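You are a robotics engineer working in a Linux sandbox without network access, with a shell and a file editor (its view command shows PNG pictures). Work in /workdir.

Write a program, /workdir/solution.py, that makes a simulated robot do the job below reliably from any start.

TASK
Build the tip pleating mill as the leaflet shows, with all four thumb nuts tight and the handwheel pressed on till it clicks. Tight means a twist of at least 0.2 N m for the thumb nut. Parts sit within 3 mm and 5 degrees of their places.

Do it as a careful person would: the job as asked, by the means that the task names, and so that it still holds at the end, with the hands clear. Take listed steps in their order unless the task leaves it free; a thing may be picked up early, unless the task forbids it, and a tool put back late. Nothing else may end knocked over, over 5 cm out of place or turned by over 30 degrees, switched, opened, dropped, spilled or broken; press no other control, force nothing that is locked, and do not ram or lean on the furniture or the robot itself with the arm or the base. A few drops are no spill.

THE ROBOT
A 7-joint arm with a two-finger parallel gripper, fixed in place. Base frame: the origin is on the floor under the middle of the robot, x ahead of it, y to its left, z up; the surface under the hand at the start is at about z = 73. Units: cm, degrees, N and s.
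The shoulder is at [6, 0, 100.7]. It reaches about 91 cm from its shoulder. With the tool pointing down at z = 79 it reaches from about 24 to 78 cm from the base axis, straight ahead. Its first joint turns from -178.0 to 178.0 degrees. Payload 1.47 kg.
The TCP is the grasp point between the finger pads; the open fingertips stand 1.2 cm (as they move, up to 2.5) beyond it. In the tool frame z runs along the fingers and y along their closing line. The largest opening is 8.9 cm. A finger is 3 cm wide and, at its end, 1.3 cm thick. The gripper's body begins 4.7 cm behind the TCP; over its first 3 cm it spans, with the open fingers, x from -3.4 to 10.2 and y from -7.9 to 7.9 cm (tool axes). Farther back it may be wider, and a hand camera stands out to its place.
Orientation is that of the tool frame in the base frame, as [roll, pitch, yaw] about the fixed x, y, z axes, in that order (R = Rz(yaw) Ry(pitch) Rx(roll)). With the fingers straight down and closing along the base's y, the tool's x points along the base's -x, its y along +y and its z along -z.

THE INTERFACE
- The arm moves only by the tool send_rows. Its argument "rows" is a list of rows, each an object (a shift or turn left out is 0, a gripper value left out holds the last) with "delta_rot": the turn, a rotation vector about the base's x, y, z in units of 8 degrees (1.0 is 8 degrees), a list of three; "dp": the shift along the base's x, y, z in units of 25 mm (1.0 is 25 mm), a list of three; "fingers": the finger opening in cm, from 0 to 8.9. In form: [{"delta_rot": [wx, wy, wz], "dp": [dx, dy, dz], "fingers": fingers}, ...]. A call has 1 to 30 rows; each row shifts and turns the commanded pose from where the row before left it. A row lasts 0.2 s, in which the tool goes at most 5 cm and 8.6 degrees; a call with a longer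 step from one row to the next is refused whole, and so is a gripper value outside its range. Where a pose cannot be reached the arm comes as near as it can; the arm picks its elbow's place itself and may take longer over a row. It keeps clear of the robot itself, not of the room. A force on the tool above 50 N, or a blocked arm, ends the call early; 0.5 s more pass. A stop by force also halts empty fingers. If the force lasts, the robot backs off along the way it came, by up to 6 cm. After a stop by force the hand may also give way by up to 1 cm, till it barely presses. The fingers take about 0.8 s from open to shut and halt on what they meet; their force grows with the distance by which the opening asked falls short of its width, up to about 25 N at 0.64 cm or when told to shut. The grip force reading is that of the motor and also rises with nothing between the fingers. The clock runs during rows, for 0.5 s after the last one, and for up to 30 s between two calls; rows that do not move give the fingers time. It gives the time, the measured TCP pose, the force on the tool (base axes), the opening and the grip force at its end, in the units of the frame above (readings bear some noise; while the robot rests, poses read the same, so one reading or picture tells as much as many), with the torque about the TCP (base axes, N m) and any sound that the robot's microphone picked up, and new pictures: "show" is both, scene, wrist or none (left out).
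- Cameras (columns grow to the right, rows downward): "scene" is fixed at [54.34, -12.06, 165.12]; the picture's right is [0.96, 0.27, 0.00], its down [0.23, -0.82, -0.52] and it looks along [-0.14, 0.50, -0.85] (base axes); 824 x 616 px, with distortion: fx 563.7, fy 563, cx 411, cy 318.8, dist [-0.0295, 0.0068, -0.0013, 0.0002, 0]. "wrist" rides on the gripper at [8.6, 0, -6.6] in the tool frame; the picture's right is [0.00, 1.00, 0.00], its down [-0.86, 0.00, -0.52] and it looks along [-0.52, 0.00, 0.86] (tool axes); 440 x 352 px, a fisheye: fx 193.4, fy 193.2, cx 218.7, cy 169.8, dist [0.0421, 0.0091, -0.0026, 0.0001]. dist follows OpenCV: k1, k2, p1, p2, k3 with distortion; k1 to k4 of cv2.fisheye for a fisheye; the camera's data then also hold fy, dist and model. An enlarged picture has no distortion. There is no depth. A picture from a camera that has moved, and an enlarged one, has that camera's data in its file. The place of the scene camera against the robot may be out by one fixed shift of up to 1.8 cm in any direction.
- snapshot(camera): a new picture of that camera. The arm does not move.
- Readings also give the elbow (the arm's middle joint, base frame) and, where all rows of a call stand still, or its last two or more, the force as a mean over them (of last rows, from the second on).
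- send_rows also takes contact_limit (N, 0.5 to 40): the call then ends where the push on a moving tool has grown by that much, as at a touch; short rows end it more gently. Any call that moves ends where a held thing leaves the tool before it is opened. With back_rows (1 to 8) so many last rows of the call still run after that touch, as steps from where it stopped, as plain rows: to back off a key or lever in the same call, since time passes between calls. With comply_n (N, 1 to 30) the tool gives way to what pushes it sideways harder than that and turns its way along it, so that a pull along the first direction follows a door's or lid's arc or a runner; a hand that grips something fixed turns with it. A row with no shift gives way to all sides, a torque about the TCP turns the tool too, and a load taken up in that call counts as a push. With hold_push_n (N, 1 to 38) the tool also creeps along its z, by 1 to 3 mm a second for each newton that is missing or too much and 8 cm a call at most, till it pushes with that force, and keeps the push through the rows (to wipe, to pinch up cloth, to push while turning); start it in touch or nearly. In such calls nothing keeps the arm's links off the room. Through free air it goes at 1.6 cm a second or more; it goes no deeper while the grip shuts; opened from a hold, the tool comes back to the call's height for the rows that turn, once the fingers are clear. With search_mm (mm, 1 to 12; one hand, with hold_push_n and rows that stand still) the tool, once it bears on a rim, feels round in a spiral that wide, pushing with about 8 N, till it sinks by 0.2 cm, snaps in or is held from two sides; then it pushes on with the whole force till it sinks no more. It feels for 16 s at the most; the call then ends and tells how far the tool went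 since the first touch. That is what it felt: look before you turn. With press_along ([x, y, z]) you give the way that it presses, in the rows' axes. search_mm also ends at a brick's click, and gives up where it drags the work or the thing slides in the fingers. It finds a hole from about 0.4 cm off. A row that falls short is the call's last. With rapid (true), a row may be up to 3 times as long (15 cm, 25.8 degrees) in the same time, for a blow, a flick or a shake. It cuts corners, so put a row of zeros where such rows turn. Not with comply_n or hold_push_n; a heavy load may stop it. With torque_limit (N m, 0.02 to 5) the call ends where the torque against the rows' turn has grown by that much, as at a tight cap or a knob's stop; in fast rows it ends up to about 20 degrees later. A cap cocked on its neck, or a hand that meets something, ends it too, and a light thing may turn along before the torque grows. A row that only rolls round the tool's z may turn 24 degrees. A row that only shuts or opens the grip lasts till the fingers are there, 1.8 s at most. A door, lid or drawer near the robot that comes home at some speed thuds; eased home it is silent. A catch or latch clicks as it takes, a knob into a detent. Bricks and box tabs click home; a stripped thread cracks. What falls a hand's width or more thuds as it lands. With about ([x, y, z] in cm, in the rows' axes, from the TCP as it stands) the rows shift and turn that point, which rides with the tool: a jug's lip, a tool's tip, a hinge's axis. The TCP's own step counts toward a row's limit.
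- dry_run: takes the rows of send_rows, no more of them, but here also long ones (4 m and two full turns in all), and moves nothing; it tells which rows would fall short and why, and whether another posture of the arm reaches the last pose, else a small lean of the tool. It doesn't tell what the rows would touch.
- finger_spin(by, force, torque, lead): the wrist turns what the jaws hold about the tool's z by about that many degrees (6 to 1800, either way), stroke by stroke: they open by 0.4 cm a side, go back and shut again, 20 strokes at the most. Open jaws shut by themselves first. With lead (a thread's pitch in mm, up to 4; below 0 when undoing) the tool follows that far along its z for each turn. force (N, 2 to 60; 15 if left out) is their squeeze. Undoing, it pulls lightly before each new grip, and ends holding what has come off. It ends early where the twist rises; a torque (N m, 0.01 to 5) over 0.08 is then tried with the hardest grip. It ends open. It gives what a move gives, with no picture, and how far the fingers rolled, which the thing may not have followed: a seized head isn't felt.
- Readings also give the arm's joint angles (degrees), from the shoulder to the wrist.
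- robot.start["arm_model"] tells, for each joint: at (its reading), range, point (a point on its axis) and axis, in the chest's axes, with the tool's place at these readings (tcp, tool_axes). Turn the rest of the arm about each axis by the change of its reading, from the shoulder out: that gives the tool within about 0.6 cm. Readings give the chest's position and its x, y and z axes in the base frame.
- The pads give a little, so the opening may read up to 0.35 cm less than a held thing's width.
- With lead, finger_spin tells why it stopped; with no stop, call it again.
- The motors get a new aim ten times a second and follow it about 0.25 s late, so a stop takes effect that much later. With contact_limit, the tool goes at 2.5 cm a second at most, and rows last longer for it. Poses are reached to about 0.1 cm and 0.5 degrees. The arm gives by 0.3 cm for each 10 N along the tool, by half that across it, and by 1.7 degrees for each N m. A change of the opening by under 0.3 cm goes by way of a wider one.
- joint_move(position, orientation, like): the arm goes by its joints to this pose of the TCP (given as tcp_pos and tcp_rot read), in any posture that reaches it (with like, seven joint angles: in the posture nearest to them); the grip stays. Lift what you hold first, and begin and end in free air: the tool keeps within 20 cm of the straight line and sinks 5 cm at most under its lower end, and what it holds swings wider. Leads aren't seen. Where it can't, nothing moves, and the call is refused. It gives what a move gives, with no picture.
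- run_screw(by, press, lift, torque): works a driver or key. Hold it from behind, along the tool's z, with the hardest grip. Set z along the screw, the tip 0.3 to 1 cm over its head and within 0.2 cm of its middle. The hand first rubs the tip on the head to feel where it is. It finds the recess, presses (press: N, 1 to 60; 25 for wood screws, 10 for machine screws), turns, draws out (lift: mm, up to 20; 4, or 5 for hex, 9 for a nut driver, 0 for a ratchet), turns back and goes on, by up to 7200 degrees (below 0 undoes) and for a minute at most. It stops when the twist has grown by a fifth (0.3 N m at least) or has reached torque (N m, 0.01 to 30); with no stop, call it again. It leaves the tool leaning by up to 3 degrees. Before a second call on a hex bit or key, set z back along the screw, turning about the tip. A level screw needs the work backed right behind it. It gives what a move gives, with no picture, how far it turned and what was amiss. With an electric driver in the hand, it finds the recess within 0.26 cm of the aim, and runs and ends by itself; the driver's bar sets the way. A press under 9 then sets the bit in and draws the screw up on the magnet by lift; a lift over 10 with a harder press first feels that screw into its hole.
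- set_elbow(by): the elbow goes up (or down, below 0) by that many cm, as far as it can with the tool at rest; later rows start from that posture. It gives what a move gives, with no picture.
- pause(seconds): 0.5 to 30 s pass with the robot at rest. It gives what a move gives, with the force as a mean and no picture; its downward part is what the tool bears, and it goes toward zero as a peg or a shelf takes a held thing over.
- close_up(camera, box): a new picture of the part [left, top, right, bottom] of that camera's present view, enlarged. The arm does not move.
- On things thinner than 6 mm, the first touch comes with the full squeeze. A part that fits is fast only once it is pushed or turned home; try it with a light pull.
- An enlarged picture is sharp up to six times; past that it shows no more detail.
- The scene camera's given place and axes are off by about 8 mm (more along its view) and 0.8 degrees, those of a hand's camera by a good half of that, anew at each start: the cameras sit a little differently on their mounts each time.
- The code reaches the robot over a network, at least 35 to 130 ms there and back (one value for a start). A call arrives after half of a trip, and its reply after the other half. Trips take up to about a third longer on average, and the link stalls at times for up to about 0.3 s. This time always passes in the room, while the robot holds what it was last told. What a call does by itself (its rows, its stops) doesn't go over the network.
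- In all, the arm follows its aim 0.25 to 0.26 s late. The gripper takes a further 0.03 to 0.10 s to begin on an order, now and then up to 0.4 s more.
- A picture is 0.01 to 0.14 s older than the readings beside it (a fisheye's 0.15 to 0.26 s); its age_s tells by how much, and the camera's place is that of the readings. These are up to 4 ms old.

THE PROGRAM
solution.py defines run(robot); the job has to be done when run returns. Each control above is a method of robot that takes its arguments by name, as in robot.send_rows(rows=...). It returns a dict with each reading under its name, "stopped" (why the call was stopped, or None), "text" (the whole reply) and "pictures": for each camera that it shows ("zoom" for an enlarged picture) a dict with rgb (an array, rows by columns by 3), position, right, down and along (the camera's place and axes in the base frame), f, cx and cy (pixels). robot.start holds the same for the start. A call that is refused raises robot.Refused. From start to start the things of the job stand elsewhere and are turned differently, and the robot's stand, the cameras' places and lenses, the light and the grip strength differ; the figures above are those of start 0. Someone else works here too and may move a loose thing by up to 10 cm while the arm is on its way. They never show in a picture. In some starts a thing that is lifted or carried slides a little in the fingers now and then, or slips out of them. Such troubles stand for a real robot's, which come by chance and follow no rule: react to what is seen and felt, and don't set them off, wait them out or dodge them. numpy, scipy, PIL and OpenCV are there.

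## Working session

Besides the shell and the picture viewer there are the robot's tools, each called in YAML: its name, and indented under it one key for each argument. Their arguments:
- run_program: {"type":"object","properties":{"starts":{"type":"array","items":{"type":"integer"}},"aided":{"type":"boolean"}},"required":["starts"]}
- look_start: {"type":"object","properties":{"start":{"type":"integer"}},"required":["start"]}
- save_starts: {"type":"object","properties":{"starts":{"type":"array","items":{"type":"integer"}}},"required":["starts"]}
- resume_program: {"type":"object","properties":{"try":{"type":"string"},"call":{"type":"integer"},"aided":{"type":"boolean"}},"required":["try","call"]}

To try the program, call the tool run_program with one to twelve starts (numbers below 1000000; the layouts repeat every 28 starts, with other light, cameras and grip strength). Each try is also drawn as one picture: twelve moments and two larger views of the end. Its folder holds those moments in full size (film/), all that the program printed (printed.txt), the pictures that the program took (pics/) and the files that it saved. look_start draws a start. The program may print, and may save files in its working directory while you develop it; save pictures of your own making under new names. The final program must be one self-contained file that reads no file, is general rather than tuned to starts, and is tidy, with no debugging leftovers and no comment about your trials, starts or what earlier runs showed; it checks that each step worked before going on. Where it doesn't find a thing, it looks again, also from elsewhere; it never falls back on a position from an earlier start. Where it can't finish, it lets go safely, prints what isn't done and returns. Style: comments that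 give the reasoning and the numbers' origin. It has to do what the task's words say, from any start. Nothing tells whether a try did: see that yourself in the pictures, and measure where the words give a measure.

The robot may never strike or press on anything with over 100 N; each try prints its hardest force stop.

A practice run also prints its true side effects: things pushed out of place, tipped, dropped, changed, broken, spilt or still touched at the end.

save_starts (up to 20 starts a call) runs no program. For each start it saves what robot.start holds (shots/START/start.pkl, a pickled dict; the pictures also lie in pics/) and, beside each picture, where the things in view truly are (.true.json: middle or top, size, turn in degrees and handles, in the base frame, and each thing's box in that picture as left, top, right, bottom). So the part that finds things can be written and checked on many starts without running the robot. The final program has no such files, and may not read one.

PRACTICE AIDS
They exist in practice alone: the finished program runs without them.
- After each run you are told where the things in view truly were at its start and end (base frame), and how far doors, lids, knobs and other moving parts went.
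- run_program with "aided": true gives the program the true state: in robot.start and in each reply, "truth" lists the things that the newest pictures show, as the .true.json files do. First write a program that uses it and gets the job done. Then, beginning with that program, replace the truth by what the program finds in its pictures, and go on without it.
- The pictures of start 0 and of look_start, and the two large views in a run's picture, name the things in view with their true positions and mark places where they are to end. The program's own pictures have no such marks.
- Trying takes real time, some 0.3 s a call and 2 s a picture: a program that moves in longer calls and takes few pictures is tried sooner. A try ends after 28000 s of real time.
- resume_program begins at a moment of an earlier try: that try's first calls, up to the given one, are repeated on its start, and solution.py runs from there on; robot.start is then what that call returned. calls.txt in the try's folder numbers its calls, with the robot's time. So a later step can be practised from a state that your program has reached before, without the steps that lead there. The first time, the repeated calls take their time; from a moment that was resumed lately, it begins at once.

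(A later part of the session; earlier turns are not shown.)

run_program:
  starts: [28,29,30,31,33,34,35,42]
  aided: true

```text
start 28: the program ran to its end; ended at 235 s after 137 calls; force stops 0; side effects: none; picture: runs/019_start28/film.png
truly, at the start (base frame, cm): brown bearing block middle [49.5, 57.5, 73.7], turned 106.0 degrees; brown bearing block middle [56.1, 51.3, 73.7], turned -105.0 degrees; white bearing block middle [25.1, 51.5, 74.5], turned 160.0 degrees; white bearing block middle [27.3, 72.7, 74.5], turned 93.0 degrees; blue bearing block middle [36.6, 72.5, 74.0], turned 137.0 degrees; blue bearing block middle [34.2, 47.0, 74.0], turned 177.0 degrees; steel roller middle [63.2, 33.9, 75.3], turned 42.0 degrees; brass roller middle [66.6, 39.1, 75.3], turned 42.0 degrees; feed guide middle [62.6, 16.7, 74.0], turned 91.0 degrees; catch tray middle [40.2, 61.5, 74.5], turned -168.0 degrees; handwheel middle [74.3, 29.4, 76.3], turned -138.0 degrees; thumb nut middle [63.2, 5.7, 73.7], turned -123.0 degrees; thumb nut middle [46.6, 19.7, 73.7], turned 138.0 degrees; thumb nut middle [33.2, 30.6, 73.7], turned -10.0 degrees; thumb nut middle [49.7, 28.1, 73.7], turned 35.0 degrees
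truly, at the end (base frame, cm): brown bearing block middle [27.2, 33.6, 73.7], turned 1.0 degrees; brown bearing block middle [54.1, 40.8, 75.2], turned 35.0 degrees; white bearing block middle [25.1, 51.5, 74.5], turned 160.0 degrees; white bearing block middle [27.3, 72.7, 74.5], turned 93.0 degrees; blue bearing block middle [36.6, 72.5, 74.0], turned 137.0 degrees; blue bearing block middle [34.2, 47.0, 74.0], turned 177.0 degrees; steel roller middle [32.8, 41.0, 75.5], turned 52.0 degrees; brass roller middle [66.6, 39.1, 75.3], turned 42.0 degrees; feed guide middle [62.6, 16.7, 74.0], turned 91.0 degrees; catch tray middle [45.0, 14.1, 75.5], turned -31.0 degrees; handwheel middle [74.3, 29.4, 76.3], turned -138.0 degrees; thumb nut middle [63.2, 5.7, 73.7], turned -123.0 degrees; thumb nut middle [46.6, 19.7, 73.7], turned 138.0 degrees; thumb nut middle [45.0, 60.4, 73.7], turned 159.0 degrees; thumb nut middle [49.7, 28.1, 73.7], turned 35.0 degrees
[12] survey wrist catch[-19.  14.]>[-18.  13.] missing - 0.9s
[12] survey wrist blue [-30.  19.]>[-28.  18.] missing - 1.0s
[63] survey wrist white[-37.  13.]>[-35.  12.] missing - 1.1s
steps 0 calls 137 real 295 cpu 32

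start 29: the program ran to its end; ended at 300 s after 167 calls; force stops 0; side effects: mill idler is still touched; picture: runs/019_start29/film.png
truly, at the start (base frame, cm): brown bearing block middle [58.1, 48.0, 73.7], turned -137.0 degrees; brown bearing block middle [50.4, 22.8, 73.7], turned -104.0 degrees; white bearing block middle [61.0, 33.4, 74.5], turned 91.0 degrees; white bearing block middle [44.7, 34.5, 74.5], turned -95.0 degrees; blue bearing block middle [61.8, 23.3, 74.0], turned 158.0 degrees; blue bearing block middle [30.3, 28.7, 74.0], turned -30.0 degrees; steel roller middle [50.8, -11.7, 75.3], turned 4.0 degrees; brass roller middle [56.7, -9.8, 75.3], turned 4.0 degrees; feed guide middle [39.8, -16.9, 74.0], turned 38.0 degrees; catch tray middle [39.7, 19.9, 74.5], turned 67.0 degrees; handwheel middle [56.7, -22.2, 76.3], turned -176.0 degrees; thumb nut middle [35.1, -8.3, 73.7], turned 92.0 degrees; thumb nut middle [70.1, -29.6, 73.7], turned -73.0 degrees; thumb nut middle [63.9, -29.3, 73.7], turned 31.0 degrees; thumb nut middle [63.4, 2.2, 73.7], turned 162.0 degrees
truly, at the end (base frame, cm): brown bearing block middle [44.0, 1.4, 77.3], turned -89.0 degrees; brown bearing block middle [44.0, 12.6, 77.3], turned -90.0 degrees; white bearing block middle [38.2, -1.2, 75.7], turned -173.0 degrees; white bearing block middle [37.4, 13.5, 77.2], turned 162.0 degrees; blue bearing block middle [61.8, 23.3, 74.0], turned 158.0 degrees; blue bearing block middle [30.3, 28.7, 74.0], turned -30.0 degrees; steel roller middle [43.5, 5.4, 78.3], turned -150.0 degrees; brass roller middle [10.3, 4.0, 15.4], turned 0.0 degrees; feed guide middle [39.8, -16.9, 74.0], turned 38.0 degrees; catch tray middle [39.7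, 19.9, 74.5], turned 67.0 degrees; handwheel middle [56.6, -22.2, 76.3], turned -176.0 degrees; thumb nut middle [35.1, -8.3, 73.7], turned 92.0 degrees; thumb nut middle [70.1, -29.6, 73.7], turned -73.0 degrees; thumb nut middle [63.9, -29.3, 73.7], turned 31.0 degrees; thumb nut middle [36.7, 2.4, 74.9], turned 53.0 degrees; roller board middle [54.0, -13.5, 73.6], turned -86.0 degrees
[27] felt brown block [': [-0.08, 0.04, -6.42]'] stopped in row 5: it sank and bears agai
[95] survey wrist thumb[37. 21.]>[36. 20.] missing - 0.6s
steps 2 calls 167 real 420 cpu 39

start 30: the program ran to its end; ended at 277 s after 157 calls; force stops 0; side effects: none; picture: runs/019_start30/film.png
truly, at the start (base frame, cm): brown bearing block middle [56.0, 10.2, 73.7], turned 109.0 degrees; brown bearing block middle [69.0, 11.0, 73.7], turned 107.0 degrees; white bearing block middle [72.9, -2.0, 74.5], turned -176.0 degrees; white bearing block middle [63.6, 28.6, 74.5], turned -104.0 degrees; blue bearing block middle [44.1, 18.4, 74.0], turned 40.0 degrees; blue bearing block middle [41.6, 29.6, 74.0], turned 98.0 degrees; steel roller middle [61.7, -21.6, 75.3], turned 1.0 degrees; brass roller middle [67.7, -20.0, 75.3], turned 0.0 degrees; feed guide middle [54.2, -47.3, 74.0], turned 86.0 degrees; catch tray middle [54.8, 40.8, 74.5], turned 130.0 degrees; handwheel middle [67.0, -32.4, 76.3], turned -180.0 degrees; thumb nut middle [47.8, 8.9, 73.7], turned 116.0 degrees; thumb nut middle [81.9, -29.8, 73.7], turned -44.0 degrees; thumb nut middle [66.7, -7.0, 73.7], turned -26.0 degrees; thumb nut middle [42.1, -41.9, 73.7], turned 173.0 degrees
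truly, at the end (base frame, cm): brown bearing block middle [54.1, 2.6, 77.3], turned 90.0 degrees; brown bearing block middle [54.0, -8.6, 77.3], turned 91.0 degrees; white bearing block middle [54.3, -5.9, 76.7], turned -82.0 degrees; white bearing block middle [63.6, 28.6, 74.5], turned -104.0 degrees; blue bearing block middle [52.2, -3.6, 75.1], turned 88.0 degrees; blue bearing block middle [41.6, 29.6, 74.0], turned 98.0 degrees; steel roller middle [51.0, 16.1, 74.5], turned 1.0 degrees; brass roller middle [67.7, -20.0, 75.3], turned 0.0 degrees; feed guide middle [54.2, -47.3, 74.0], turned 86.0 degrees; catch tray middle [54.8, 40.8, 74.5], turned 130.0 degrees; handwheel middle [67.0, -32.4, 76.3], turned -180.0 degrees; thumb nut middle [47.8, 8.9, 73.7], turned 116.0 degrees; thumb nut middle [81.9, -29.8, 73.7], turned -44.0 degrees; thumb nut middle [66.7, -7.0, 73.7], turned -26.0 degrees; thumb nut middle [42.1, -41.9, 73.7], turned 173.0 degrees
[52] hold brown block SLID sup 0.74/0.74 d [0.01 0.   0.24] rot 0.0 true-est [ 0.03 -0.01 -0.04] tilt 0
[87] take thumb nut False o 3.83 J7 -130/-124 off [-0.11  0.05  6.48]
[96] hold blue block SLID sup 0.82/0.82 d [-0.01 -0.    0.28] rot -0.0 true-est [-0.03  0.02  0.05] tilt 0
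steps 2 calls 157 real 401 cpu 41

start 31: the program ran to its end; ended at 327 s after 183 calls; force stops 0; side effects: mill nut on the floor; picture: runs/019_start31/film.png
truly, at the start (base frame, cm): brown bearing block middle [13.0, 53.0, 73.7], turned 159.0 degrees; brown bearing block middle [22.7, 66.7, 73.7], turned 30.0 degrees; white bearing block middle [18.4, 45.3, 74.5], turned -154.0 degrees; white bearing block middle [35.6, 77.8, 74.5], turned 23.0 degrees; blue bearing block middle [7.2, 64.5, 74.0], turned -29.0 degrees; blue bearing block middle [34.7, 57.8, 74.0], turned -104.0 degrees; steel roller middle [55.9, 32.1, 75.3], turned 61.0 degrees; brass roller middle [57.3, 38.1, 75.3], turned 61.0 degrees; feed guide middle [56.2, 15.1, 74.0], turned -141.0 degrees; catch tray middle [46.8, 53.2, 74.5], turned 37.0 degrees; handwheel middle [67.9, 31.4, 76.3], turned -119.0 degrees; thumb nut middle [32.7, 50.4, 73.7], turned 30.0 degrees; thumb nut middle [27.5, 29.0, 73.7], turned -71.0 degrees; thumb nut middle [78.4, 23.8, 73.7], turned -178.0 degrees; thumb nut middle [39.8, 28.6, 73.7], turned -133.0 degrees; roller board middle [59.0, 33.9, 73.6], turned -29.0 degrees
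truly, at the end (base frame, cm): brown bearing block middle [32.8, 43.6, 77.3], turned 134.0 degrees; brown bearing block middle [40.7, 35.6, 77.3], turned -45.0 degrees; white bearing block middle [43.4, 43.0, 75.6], turned -45.0 degrees; white bearing block middle [34.9, 36.6, 77.3], turned -58.0 degrees; blue bearing block middle [7.2, 64.5, 74.0], turned -29.0 degrees; blue bearing block middle [34.7, 57.8, 74.0], turned -104.0 degrees; steel roller middle [37.8, 38.5, 78.1], turned 44.0 degrees; brass roller middle [52.1, 58.5, 74.5], turned -109.0 degrees; feed guide middle [56.2, 15.1, 74.0], turned -141.0 degrees; catch tray middle [48.7, 64.4, 74.5], turned 129.0 degrees; handwheel middle [67.8, 31.4, 76.3], turned -119.0 degrees; thumb nut middle [27.5, 29.0, 73.7], turned -71.0 degrees; thumb nut middle [78.4, 23.8, 73.7], turned -178.0 degrees
[27] felt brown block [' [-0.05, -0.05, -7.69]'] stopped in row 5: it sank and bears agai
[110] survey wrist catch[-3. 17.]>[-9. 26.] missing - 1.1s
steps 3 calls 183 real 479 cpu 44

start 33: the program ran to its end; ended at 339 s after 180 calls; force stops 0; side effects: none; picture: runs/019_start33/film.png
truly, at the start (base frame, cm): brown bearing block middle [27.4, 25.3, 73.7], turned -90.0 degrees; brown bearing block middle [26.5, 34.5, 73.7], turned 120.0 degrees; white bearing block middle [36.7, 45.7, 74.5], turned 17.0 degrees; white bearing block middle [48.5, 45.3, 74.5], turned 74.0 degrees; blue bearing block middle [39.2, 59.1, 74.0], turned 163.0 degrees; blue bearing block middle [56.8, 38.2, 74.0], turned -83.0 degrees; steel roller middle [57.9, 6.6, 75.3], turned 40.0 degrees; brass roller middle [61.5, 11.7, 75.3], turned 40.0 degrees; feed guide middle [87.2, 17.9, 74.0],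 turned 164.0 degrees; catch tray middle [16.2, 40.3, 74.5], turned 81.0 degrees; handwheel middle [68.9, 1.7, 76.3], turned -140.0 degrees; thumb nut middle [51.1, -1.8, 73.7], turned -38.0 degrees; thumb nut middle [67.6, -10.5, 73.7], turned -78.0 degrees; thumb nut middle [63.8, 28.4, 73.7], turned 145.0 degrees; thumb nut middle [39.5, 30.3, 73.7], turned 30.0 degrees; roller board middle [61.6, 7.1, 73.6], turned -50.0 degrees
truly, at the end (base frame, cm): brown bearing block middle [43.4, 25.9, 77.3], turned -45.0 degrees; brown bearing block middle [51.3, 17.9, 77.3], turned 135.0 degrees; white bearing block middle [51.3, 18.0, 79.6], turned -45.0 degrees; white bearing block middle [43.4, 25.9, 79.6], turned 135.0 degrees; blue bearing block middle [45.0, 22.7, 80.4], turned 138.0 degrees; blue bearing block middle [34.0, 25.9, 73.9], turned 114.0 degrees; steel roller middle [48.4, 20.9, 78.1], turned -135.0 degrees; brass roller middle [24.5, 43.5, 74.5], turned -25.0 degrees; feed guide middle [65.8, 17.0, 74.5], turned 176.0 degrees; catch tray middle [16.2, 40.3, 74.5], turned 81.0 degrees; handwheel middle [68.9, 1.7, 76.3], turned -140.0 degrees; thumb nut middle [51.1, -1.8, 73.7], turned -38.0 degrees; thumb nut middle [67.6, -10.5, 73.7], turned -78.0 degrees; thumb nut middle [63.8, 28.4, 73.7], turned 145.0 degrees; thumb nut middle [22.3, 45.1, 73.7], turned 140.0 degrees; roller board middle [61.5, 7.1, 73.6], turned -50.0 degrees
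[78] hold white block SLID sup 0.78/0.78 d [0.  0.  0.2] rot 0.0 true-est [-0.08 -0.11  0.01] tilt 0
[133] survey wrist -thumb[-11.   0.] missing ['thumb nut'] 0.6s
[133] examine thumb nut False
[135] survey wrist +thumb[-34.  -1.] missing - 0.5s
steps 5 calls 180 real 490 cpu 47

start 34: the program ran to its end; ended at 412 s after 224 calls; force stops 0; side effects: none; picture: runs/019_start34/film.png
truly, at the start (base frame, cm): brown bearing block middle [24.4, 33.3, 73.7], turned -5.0 degrees; brown bearing block middle [34.1, 60.6, 73.7], turned -125.0 degrees; white bearing block middle [31.4, 53.8, 74.5], turned -92.0 degrees; white bearing block middle [12.9, 51.6, 74.5], turned -55.0 degrees; blue bearing block middle [28.6, 65.4, 74.0], turned 127.0 degrees; blue bearing block middle [34.5, 41.3, 74.0], turned -10.0 degrees; steel roller middle [65.4, 19.9, 75.3], turned 43.0 degrees; brass roller middle [68.7, 25.1, 75.3], turned 43.0 degrees; feed guide middle [45.6, 13.9, 74.0], turned -129.0 degrees; catch tray middle [26.9, 44.3, 74.5], turned 38.0 degrees; handwheel middle [76.5, 15.5, 76.3], turned -137.0 degrees; thumb nut middle [65.5, 37.8, 73.7], turned -175.0 degrees; thumb nut middle [49.5, 20.0, 73.7], turned 164.0 degrees; thumb nut middle [30.6, 25.8, 73.7], turned 24.0 degrees; thumb nut middle [54.4, 28.2, 73.7], turned -70.0 degrees
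truly, at the end (base frame, cm): brown bearing block middle [39.8, 36.5, 77.3], turned -45.0 degrees; brown bearing block middle [47.8, 28.6, 77.3], turned -45.0 degrees; white bearing block middle [39.8, 36.5, 79.6], turned 135.0 degrees; white bearing block middle [47.8, 28.6, 79.6], turned -44.0 degrees; blue bearing block middle [43.8, 28.5, 78.1], turned 89.0 degrees; blue bearing block middle [32.3, 45.7, 74.0], turned 152.0 degrees; steel roller middle [44.9, 31.5, 78.1], turned 46.0 degrees; brass roller middle [43.8, 32.5, 81.1], turned 45.0 degrees; feed guide middle [45.6, 13.9, 74.0], turned -129.0 degrees; catch tray middle [47.4, 19.3, 74.8], turned -73.0 degrees; handwheel middle [76.5, 15.5, 76.3], turned -137.0 degrees; thumb nut middle [65.5, 37.8, 73.7], turned -175.0 degrees; thumb nut middle [51.5, 19.7, 73.7], turned 161.0 degrees; thumb nut middle [40.7, 43.1, 74.3], turned 131.0 degrees
[32] survey wrist white[-37.  -9.]>[-35.  -8.] missing - 0.9s
[131] grip thumb nut SLID sup 0.25/0.71 d [-0.48  0.04 -0.13] rot 0.5 true-est [-0.29  0.21 -0.08] tilt 1
[176] survey wrist catch[-21.  -3.]>[-23.  -4.] missing - 0.5s
steps 6 calls 224 real 618 cpu 53

start 35: the program ran to its end; ended at 506 s after 281 calls; force stops 0; side effects: none; picture: runs/019_start35/film.png
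truly, at the start (base frame, cm): brown bearing block middle [32.5, 15.1, 73.7], turned -139.0 degrees; brown bearing block middle [21.8, 32.8, 73.7], turned 47.0 degrees; white bearing block middle [9.6, 39.0, 74.5], turned 156.0 degrees; white bearing block middle [20.1, 48.4, 74.5], turned 44.0 degrees; blue bearing block middle [45.8, 46.9, 74.0], turned -61.0 degrees; blue bearing block middle [6.9, 52.8, 74.0], turned 26.0 degrees; steel roller middle [63.4, 15.6, 75.3], turned 41.0 degrees; brass roller middle [66.9, 20.7, 75.3], turned 41.0 degrees; feed guide middle [63.7, -3.3, 74.0], turned -75.0 degrees; catch tray middle [26.6, 56.0, 74.5], turned -141.0 degrees; handwheel middle [74.3, 10.8, 76.3], turned -139.0 degrees; thumb nut middle [41.2, 10.9, 73.7], turned 140.0 degrees; thumb nut middle [51.9, 5.9, 73.7], turned -23.0 degrees; thumb nut middle [30.4, 39.9, 73.7], turned -26.0 degrees; thumb nut middle [67.9, 31.2, 73.7], turned -149.0 degrees; roller board middle [67.0, 16.1, 73.6], turned -49.0 degrees
truly, at the end (base frame, cm): brown bearing block middle [44.3, 25.1, 77.3], turned 135.0 degrees; brown bearing block middle [36.4, 33.0, 77.3], turned -45.0 degrees; white bearing block middle [44.3, 25.0, 79.6], turned 135.0 degrees; white bearing block middle [36.4, 32.9, 79.6], turned -45.0 degrees; blue bearing block middle [36.4, 33.0, 82.1], turned -45.0 degrees; blue bearing block middle [44.3, 25.0, 82.1], turned -45.0 degrees; steel roller middle [41.5, 27.9, 78.1], turned 45.0 degrees; brass roller middle [40.3, 29.0, 81.1], turned 45.0 degrees; feed guide middle [35.6, 28.5, 79.3], turned -22.0 degrees; catch tray middle [41.5, 26.9, 84.4], turned -21.0 degrees; handwheel middle [74.3, 10.8, 76.3], turned -139.0 degrees; thumb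 nut middle [32.4, 27.6, 74.9], turned 138.0 degrees; thumb nut middle [51.9, 5.9, 73.7], turned -23.0 degrees
[121] confirm brass roller True 2 sup 0.43 [ 0.01  0.04 -0.11] true-est [-0.03  0.02  0.  ] tilt 90
[143] SLIP blue block [-22.9   -3.86   8.49] o 0.03
[145] survey wrist +blue [-36.  -6.] missing - 1.4s
[168] hold thumb nut SLID sup 0.63/0.64 d [-0.    0.   -0.35] rot -0.0 true-est [-0.02  0.02  0.04] tilt 0
steps 8 calls 281 real 708 cpu 71

start 42: the program ran to its end; ended at 502 s after 276 calls; force stops 0; side effects: none; picture: runs/019_start42/film.png
truly, at the start (base frame, cm): brown bearing block middle [27.1, 49.3, 73.7], turned 60.0 degrees; brown bearing block middle [49.8, 48.4, 73.7], turned 68.0 degrees; white bearing block middle [39.6, 54.4, 74.5], turned -172.0 degrees; white bearing block middle [59.3, 45.1, 74.5], turned -56.0 degrees; blue bearing block middle [32.7, 33.4, 74.0], turned 86.0 degrees; blue bearing block middle [35.1, 45.9, 74.0], turned -26.0 degrees; steel roller middle [66.8, 17.9, 75.3], turned 45.0 degrees; brass roller middle [69.9, 23.3, 75.3], turned 45.0 degrees; feed guide middle [52.1, 13.7, 74.0], turned 68.0 degrees; catch tray middle [35.3, 20.9, 74.5], turned 137.0 degrees; handwheel middle [78.1, 14.0, 76.3], turned -135.0 degrees; thumb nut middle [79.3, 24.3, 73.7], turned 93.0 degrees; thumb nut middle [40.2, 14.9, 73.7], turned 14.0 degrees; thumb nut middle [59.8, -0.1, 73.7], turned -7.0 degrees; thumb nut middle [76.2, 2.8, 73.7], turned 129.0 degrees; roller board middle [70.4, 18.7, 73.6], turned -45.0 degrees
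truly, at the end (base frame, cm): brown bearing block middle [51.4, 25.0, 77.3], turned 135.0 degrees; brown bearing block middle [43.4, 33.0, 77.3], turned 135.0 degrees; white bearing block middle [51.4, 25.1, 79.6], turned 135.0 degrees; white bearing block middle [43.4, 33.0, 79.6], turned -45.0 degrees; blue bearing block middle [43.5, 33.0, 82.1], turned -45.0 degrees; blue bearing block middle [51.4, 25.0, 82.1], turned -45.0 degrees; steel roller middle [48.4, 28.0, 78.1], turned 45.0 degrees; brass roller middle [47.4, 29.0, 81.1], turned 45.0 degrees; feed guide middle [46.5, 20.0, 76.9], turned 151.0 degrees; catch tray middle [45.6, 31.5, 84.4], turned 106.0 degrees; handwheel middle [78.1, 14.0, 76.3], turned -135.0 degrees; thumb nut middle [45.1, 24.4, 74.9], turned -63.0 degrees; thumb nut middle [65.9, 48.6, 74.4], turned -123.0 degrees; thumb nut middle [55.7, 55.0, 73.7], turned -113.0 degrees; thumb nut middle [35.4, 85.2, 73.7], turned 30.0 degrees

steps 8 calls 276 real 724 cpu 66
```

```bash
cd /workdir; wc -l src/*; cat build.sh; ls; ls dev; ls runs | tail -30
```

```text
  230 src/10_geometry.py
  176 src/20_kit.py
  168 src/30_views.py
  180 src/40_arm.py
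  187 src/50_finding.py
  205 src/55_bench.py
  189 src/60_planning.py
  192 src/65_looking.py
  306 src/70_job.py
 1833 total
cd /workdir; if [ "$1" = final ]; then cat src/*.py > solution.py; else cat src/*.py dev/hooks.py | sed "s/@DROP@/${1:-0}/" > solution.py; fi; python -m py_compile solution.py
__pycache__
build.sh
dev
pics
runs
shots
solution.py
src
src_v1
src_v2
start0
b1.pkl
b1.py
b2.pkl
b3.py
base0.py
base1.py
bases.pkl
bundle.py
col.py
collect.py
ed.py
exp1.py
exp2.py
exp3.py
exp4.py
exp5.py
f1.py
f2.py
f3.py
g1.py
hooks.py
lib.py
mont.py
ortho0.py
p1.py
p2.py
p3.py
pairs.pkl
t1.py
t2.py
t3.py
t4.py
t5.py
tray.pkl
two.sh
w1.py
015_start11
015_start17
015_start3
015_start5
015_start8
016_start1
016_start2
016_start4
016_start6
016_start7
016_start9
017_start1
017_start10
017_start12
017_start13
017_start14
017_start2
017_start4
017_start6
017_start7
017_start9
018_start2
019_start28
019_start29
019_start30
019_start31
019_start33
019_start34
019_start35
019_start42
```

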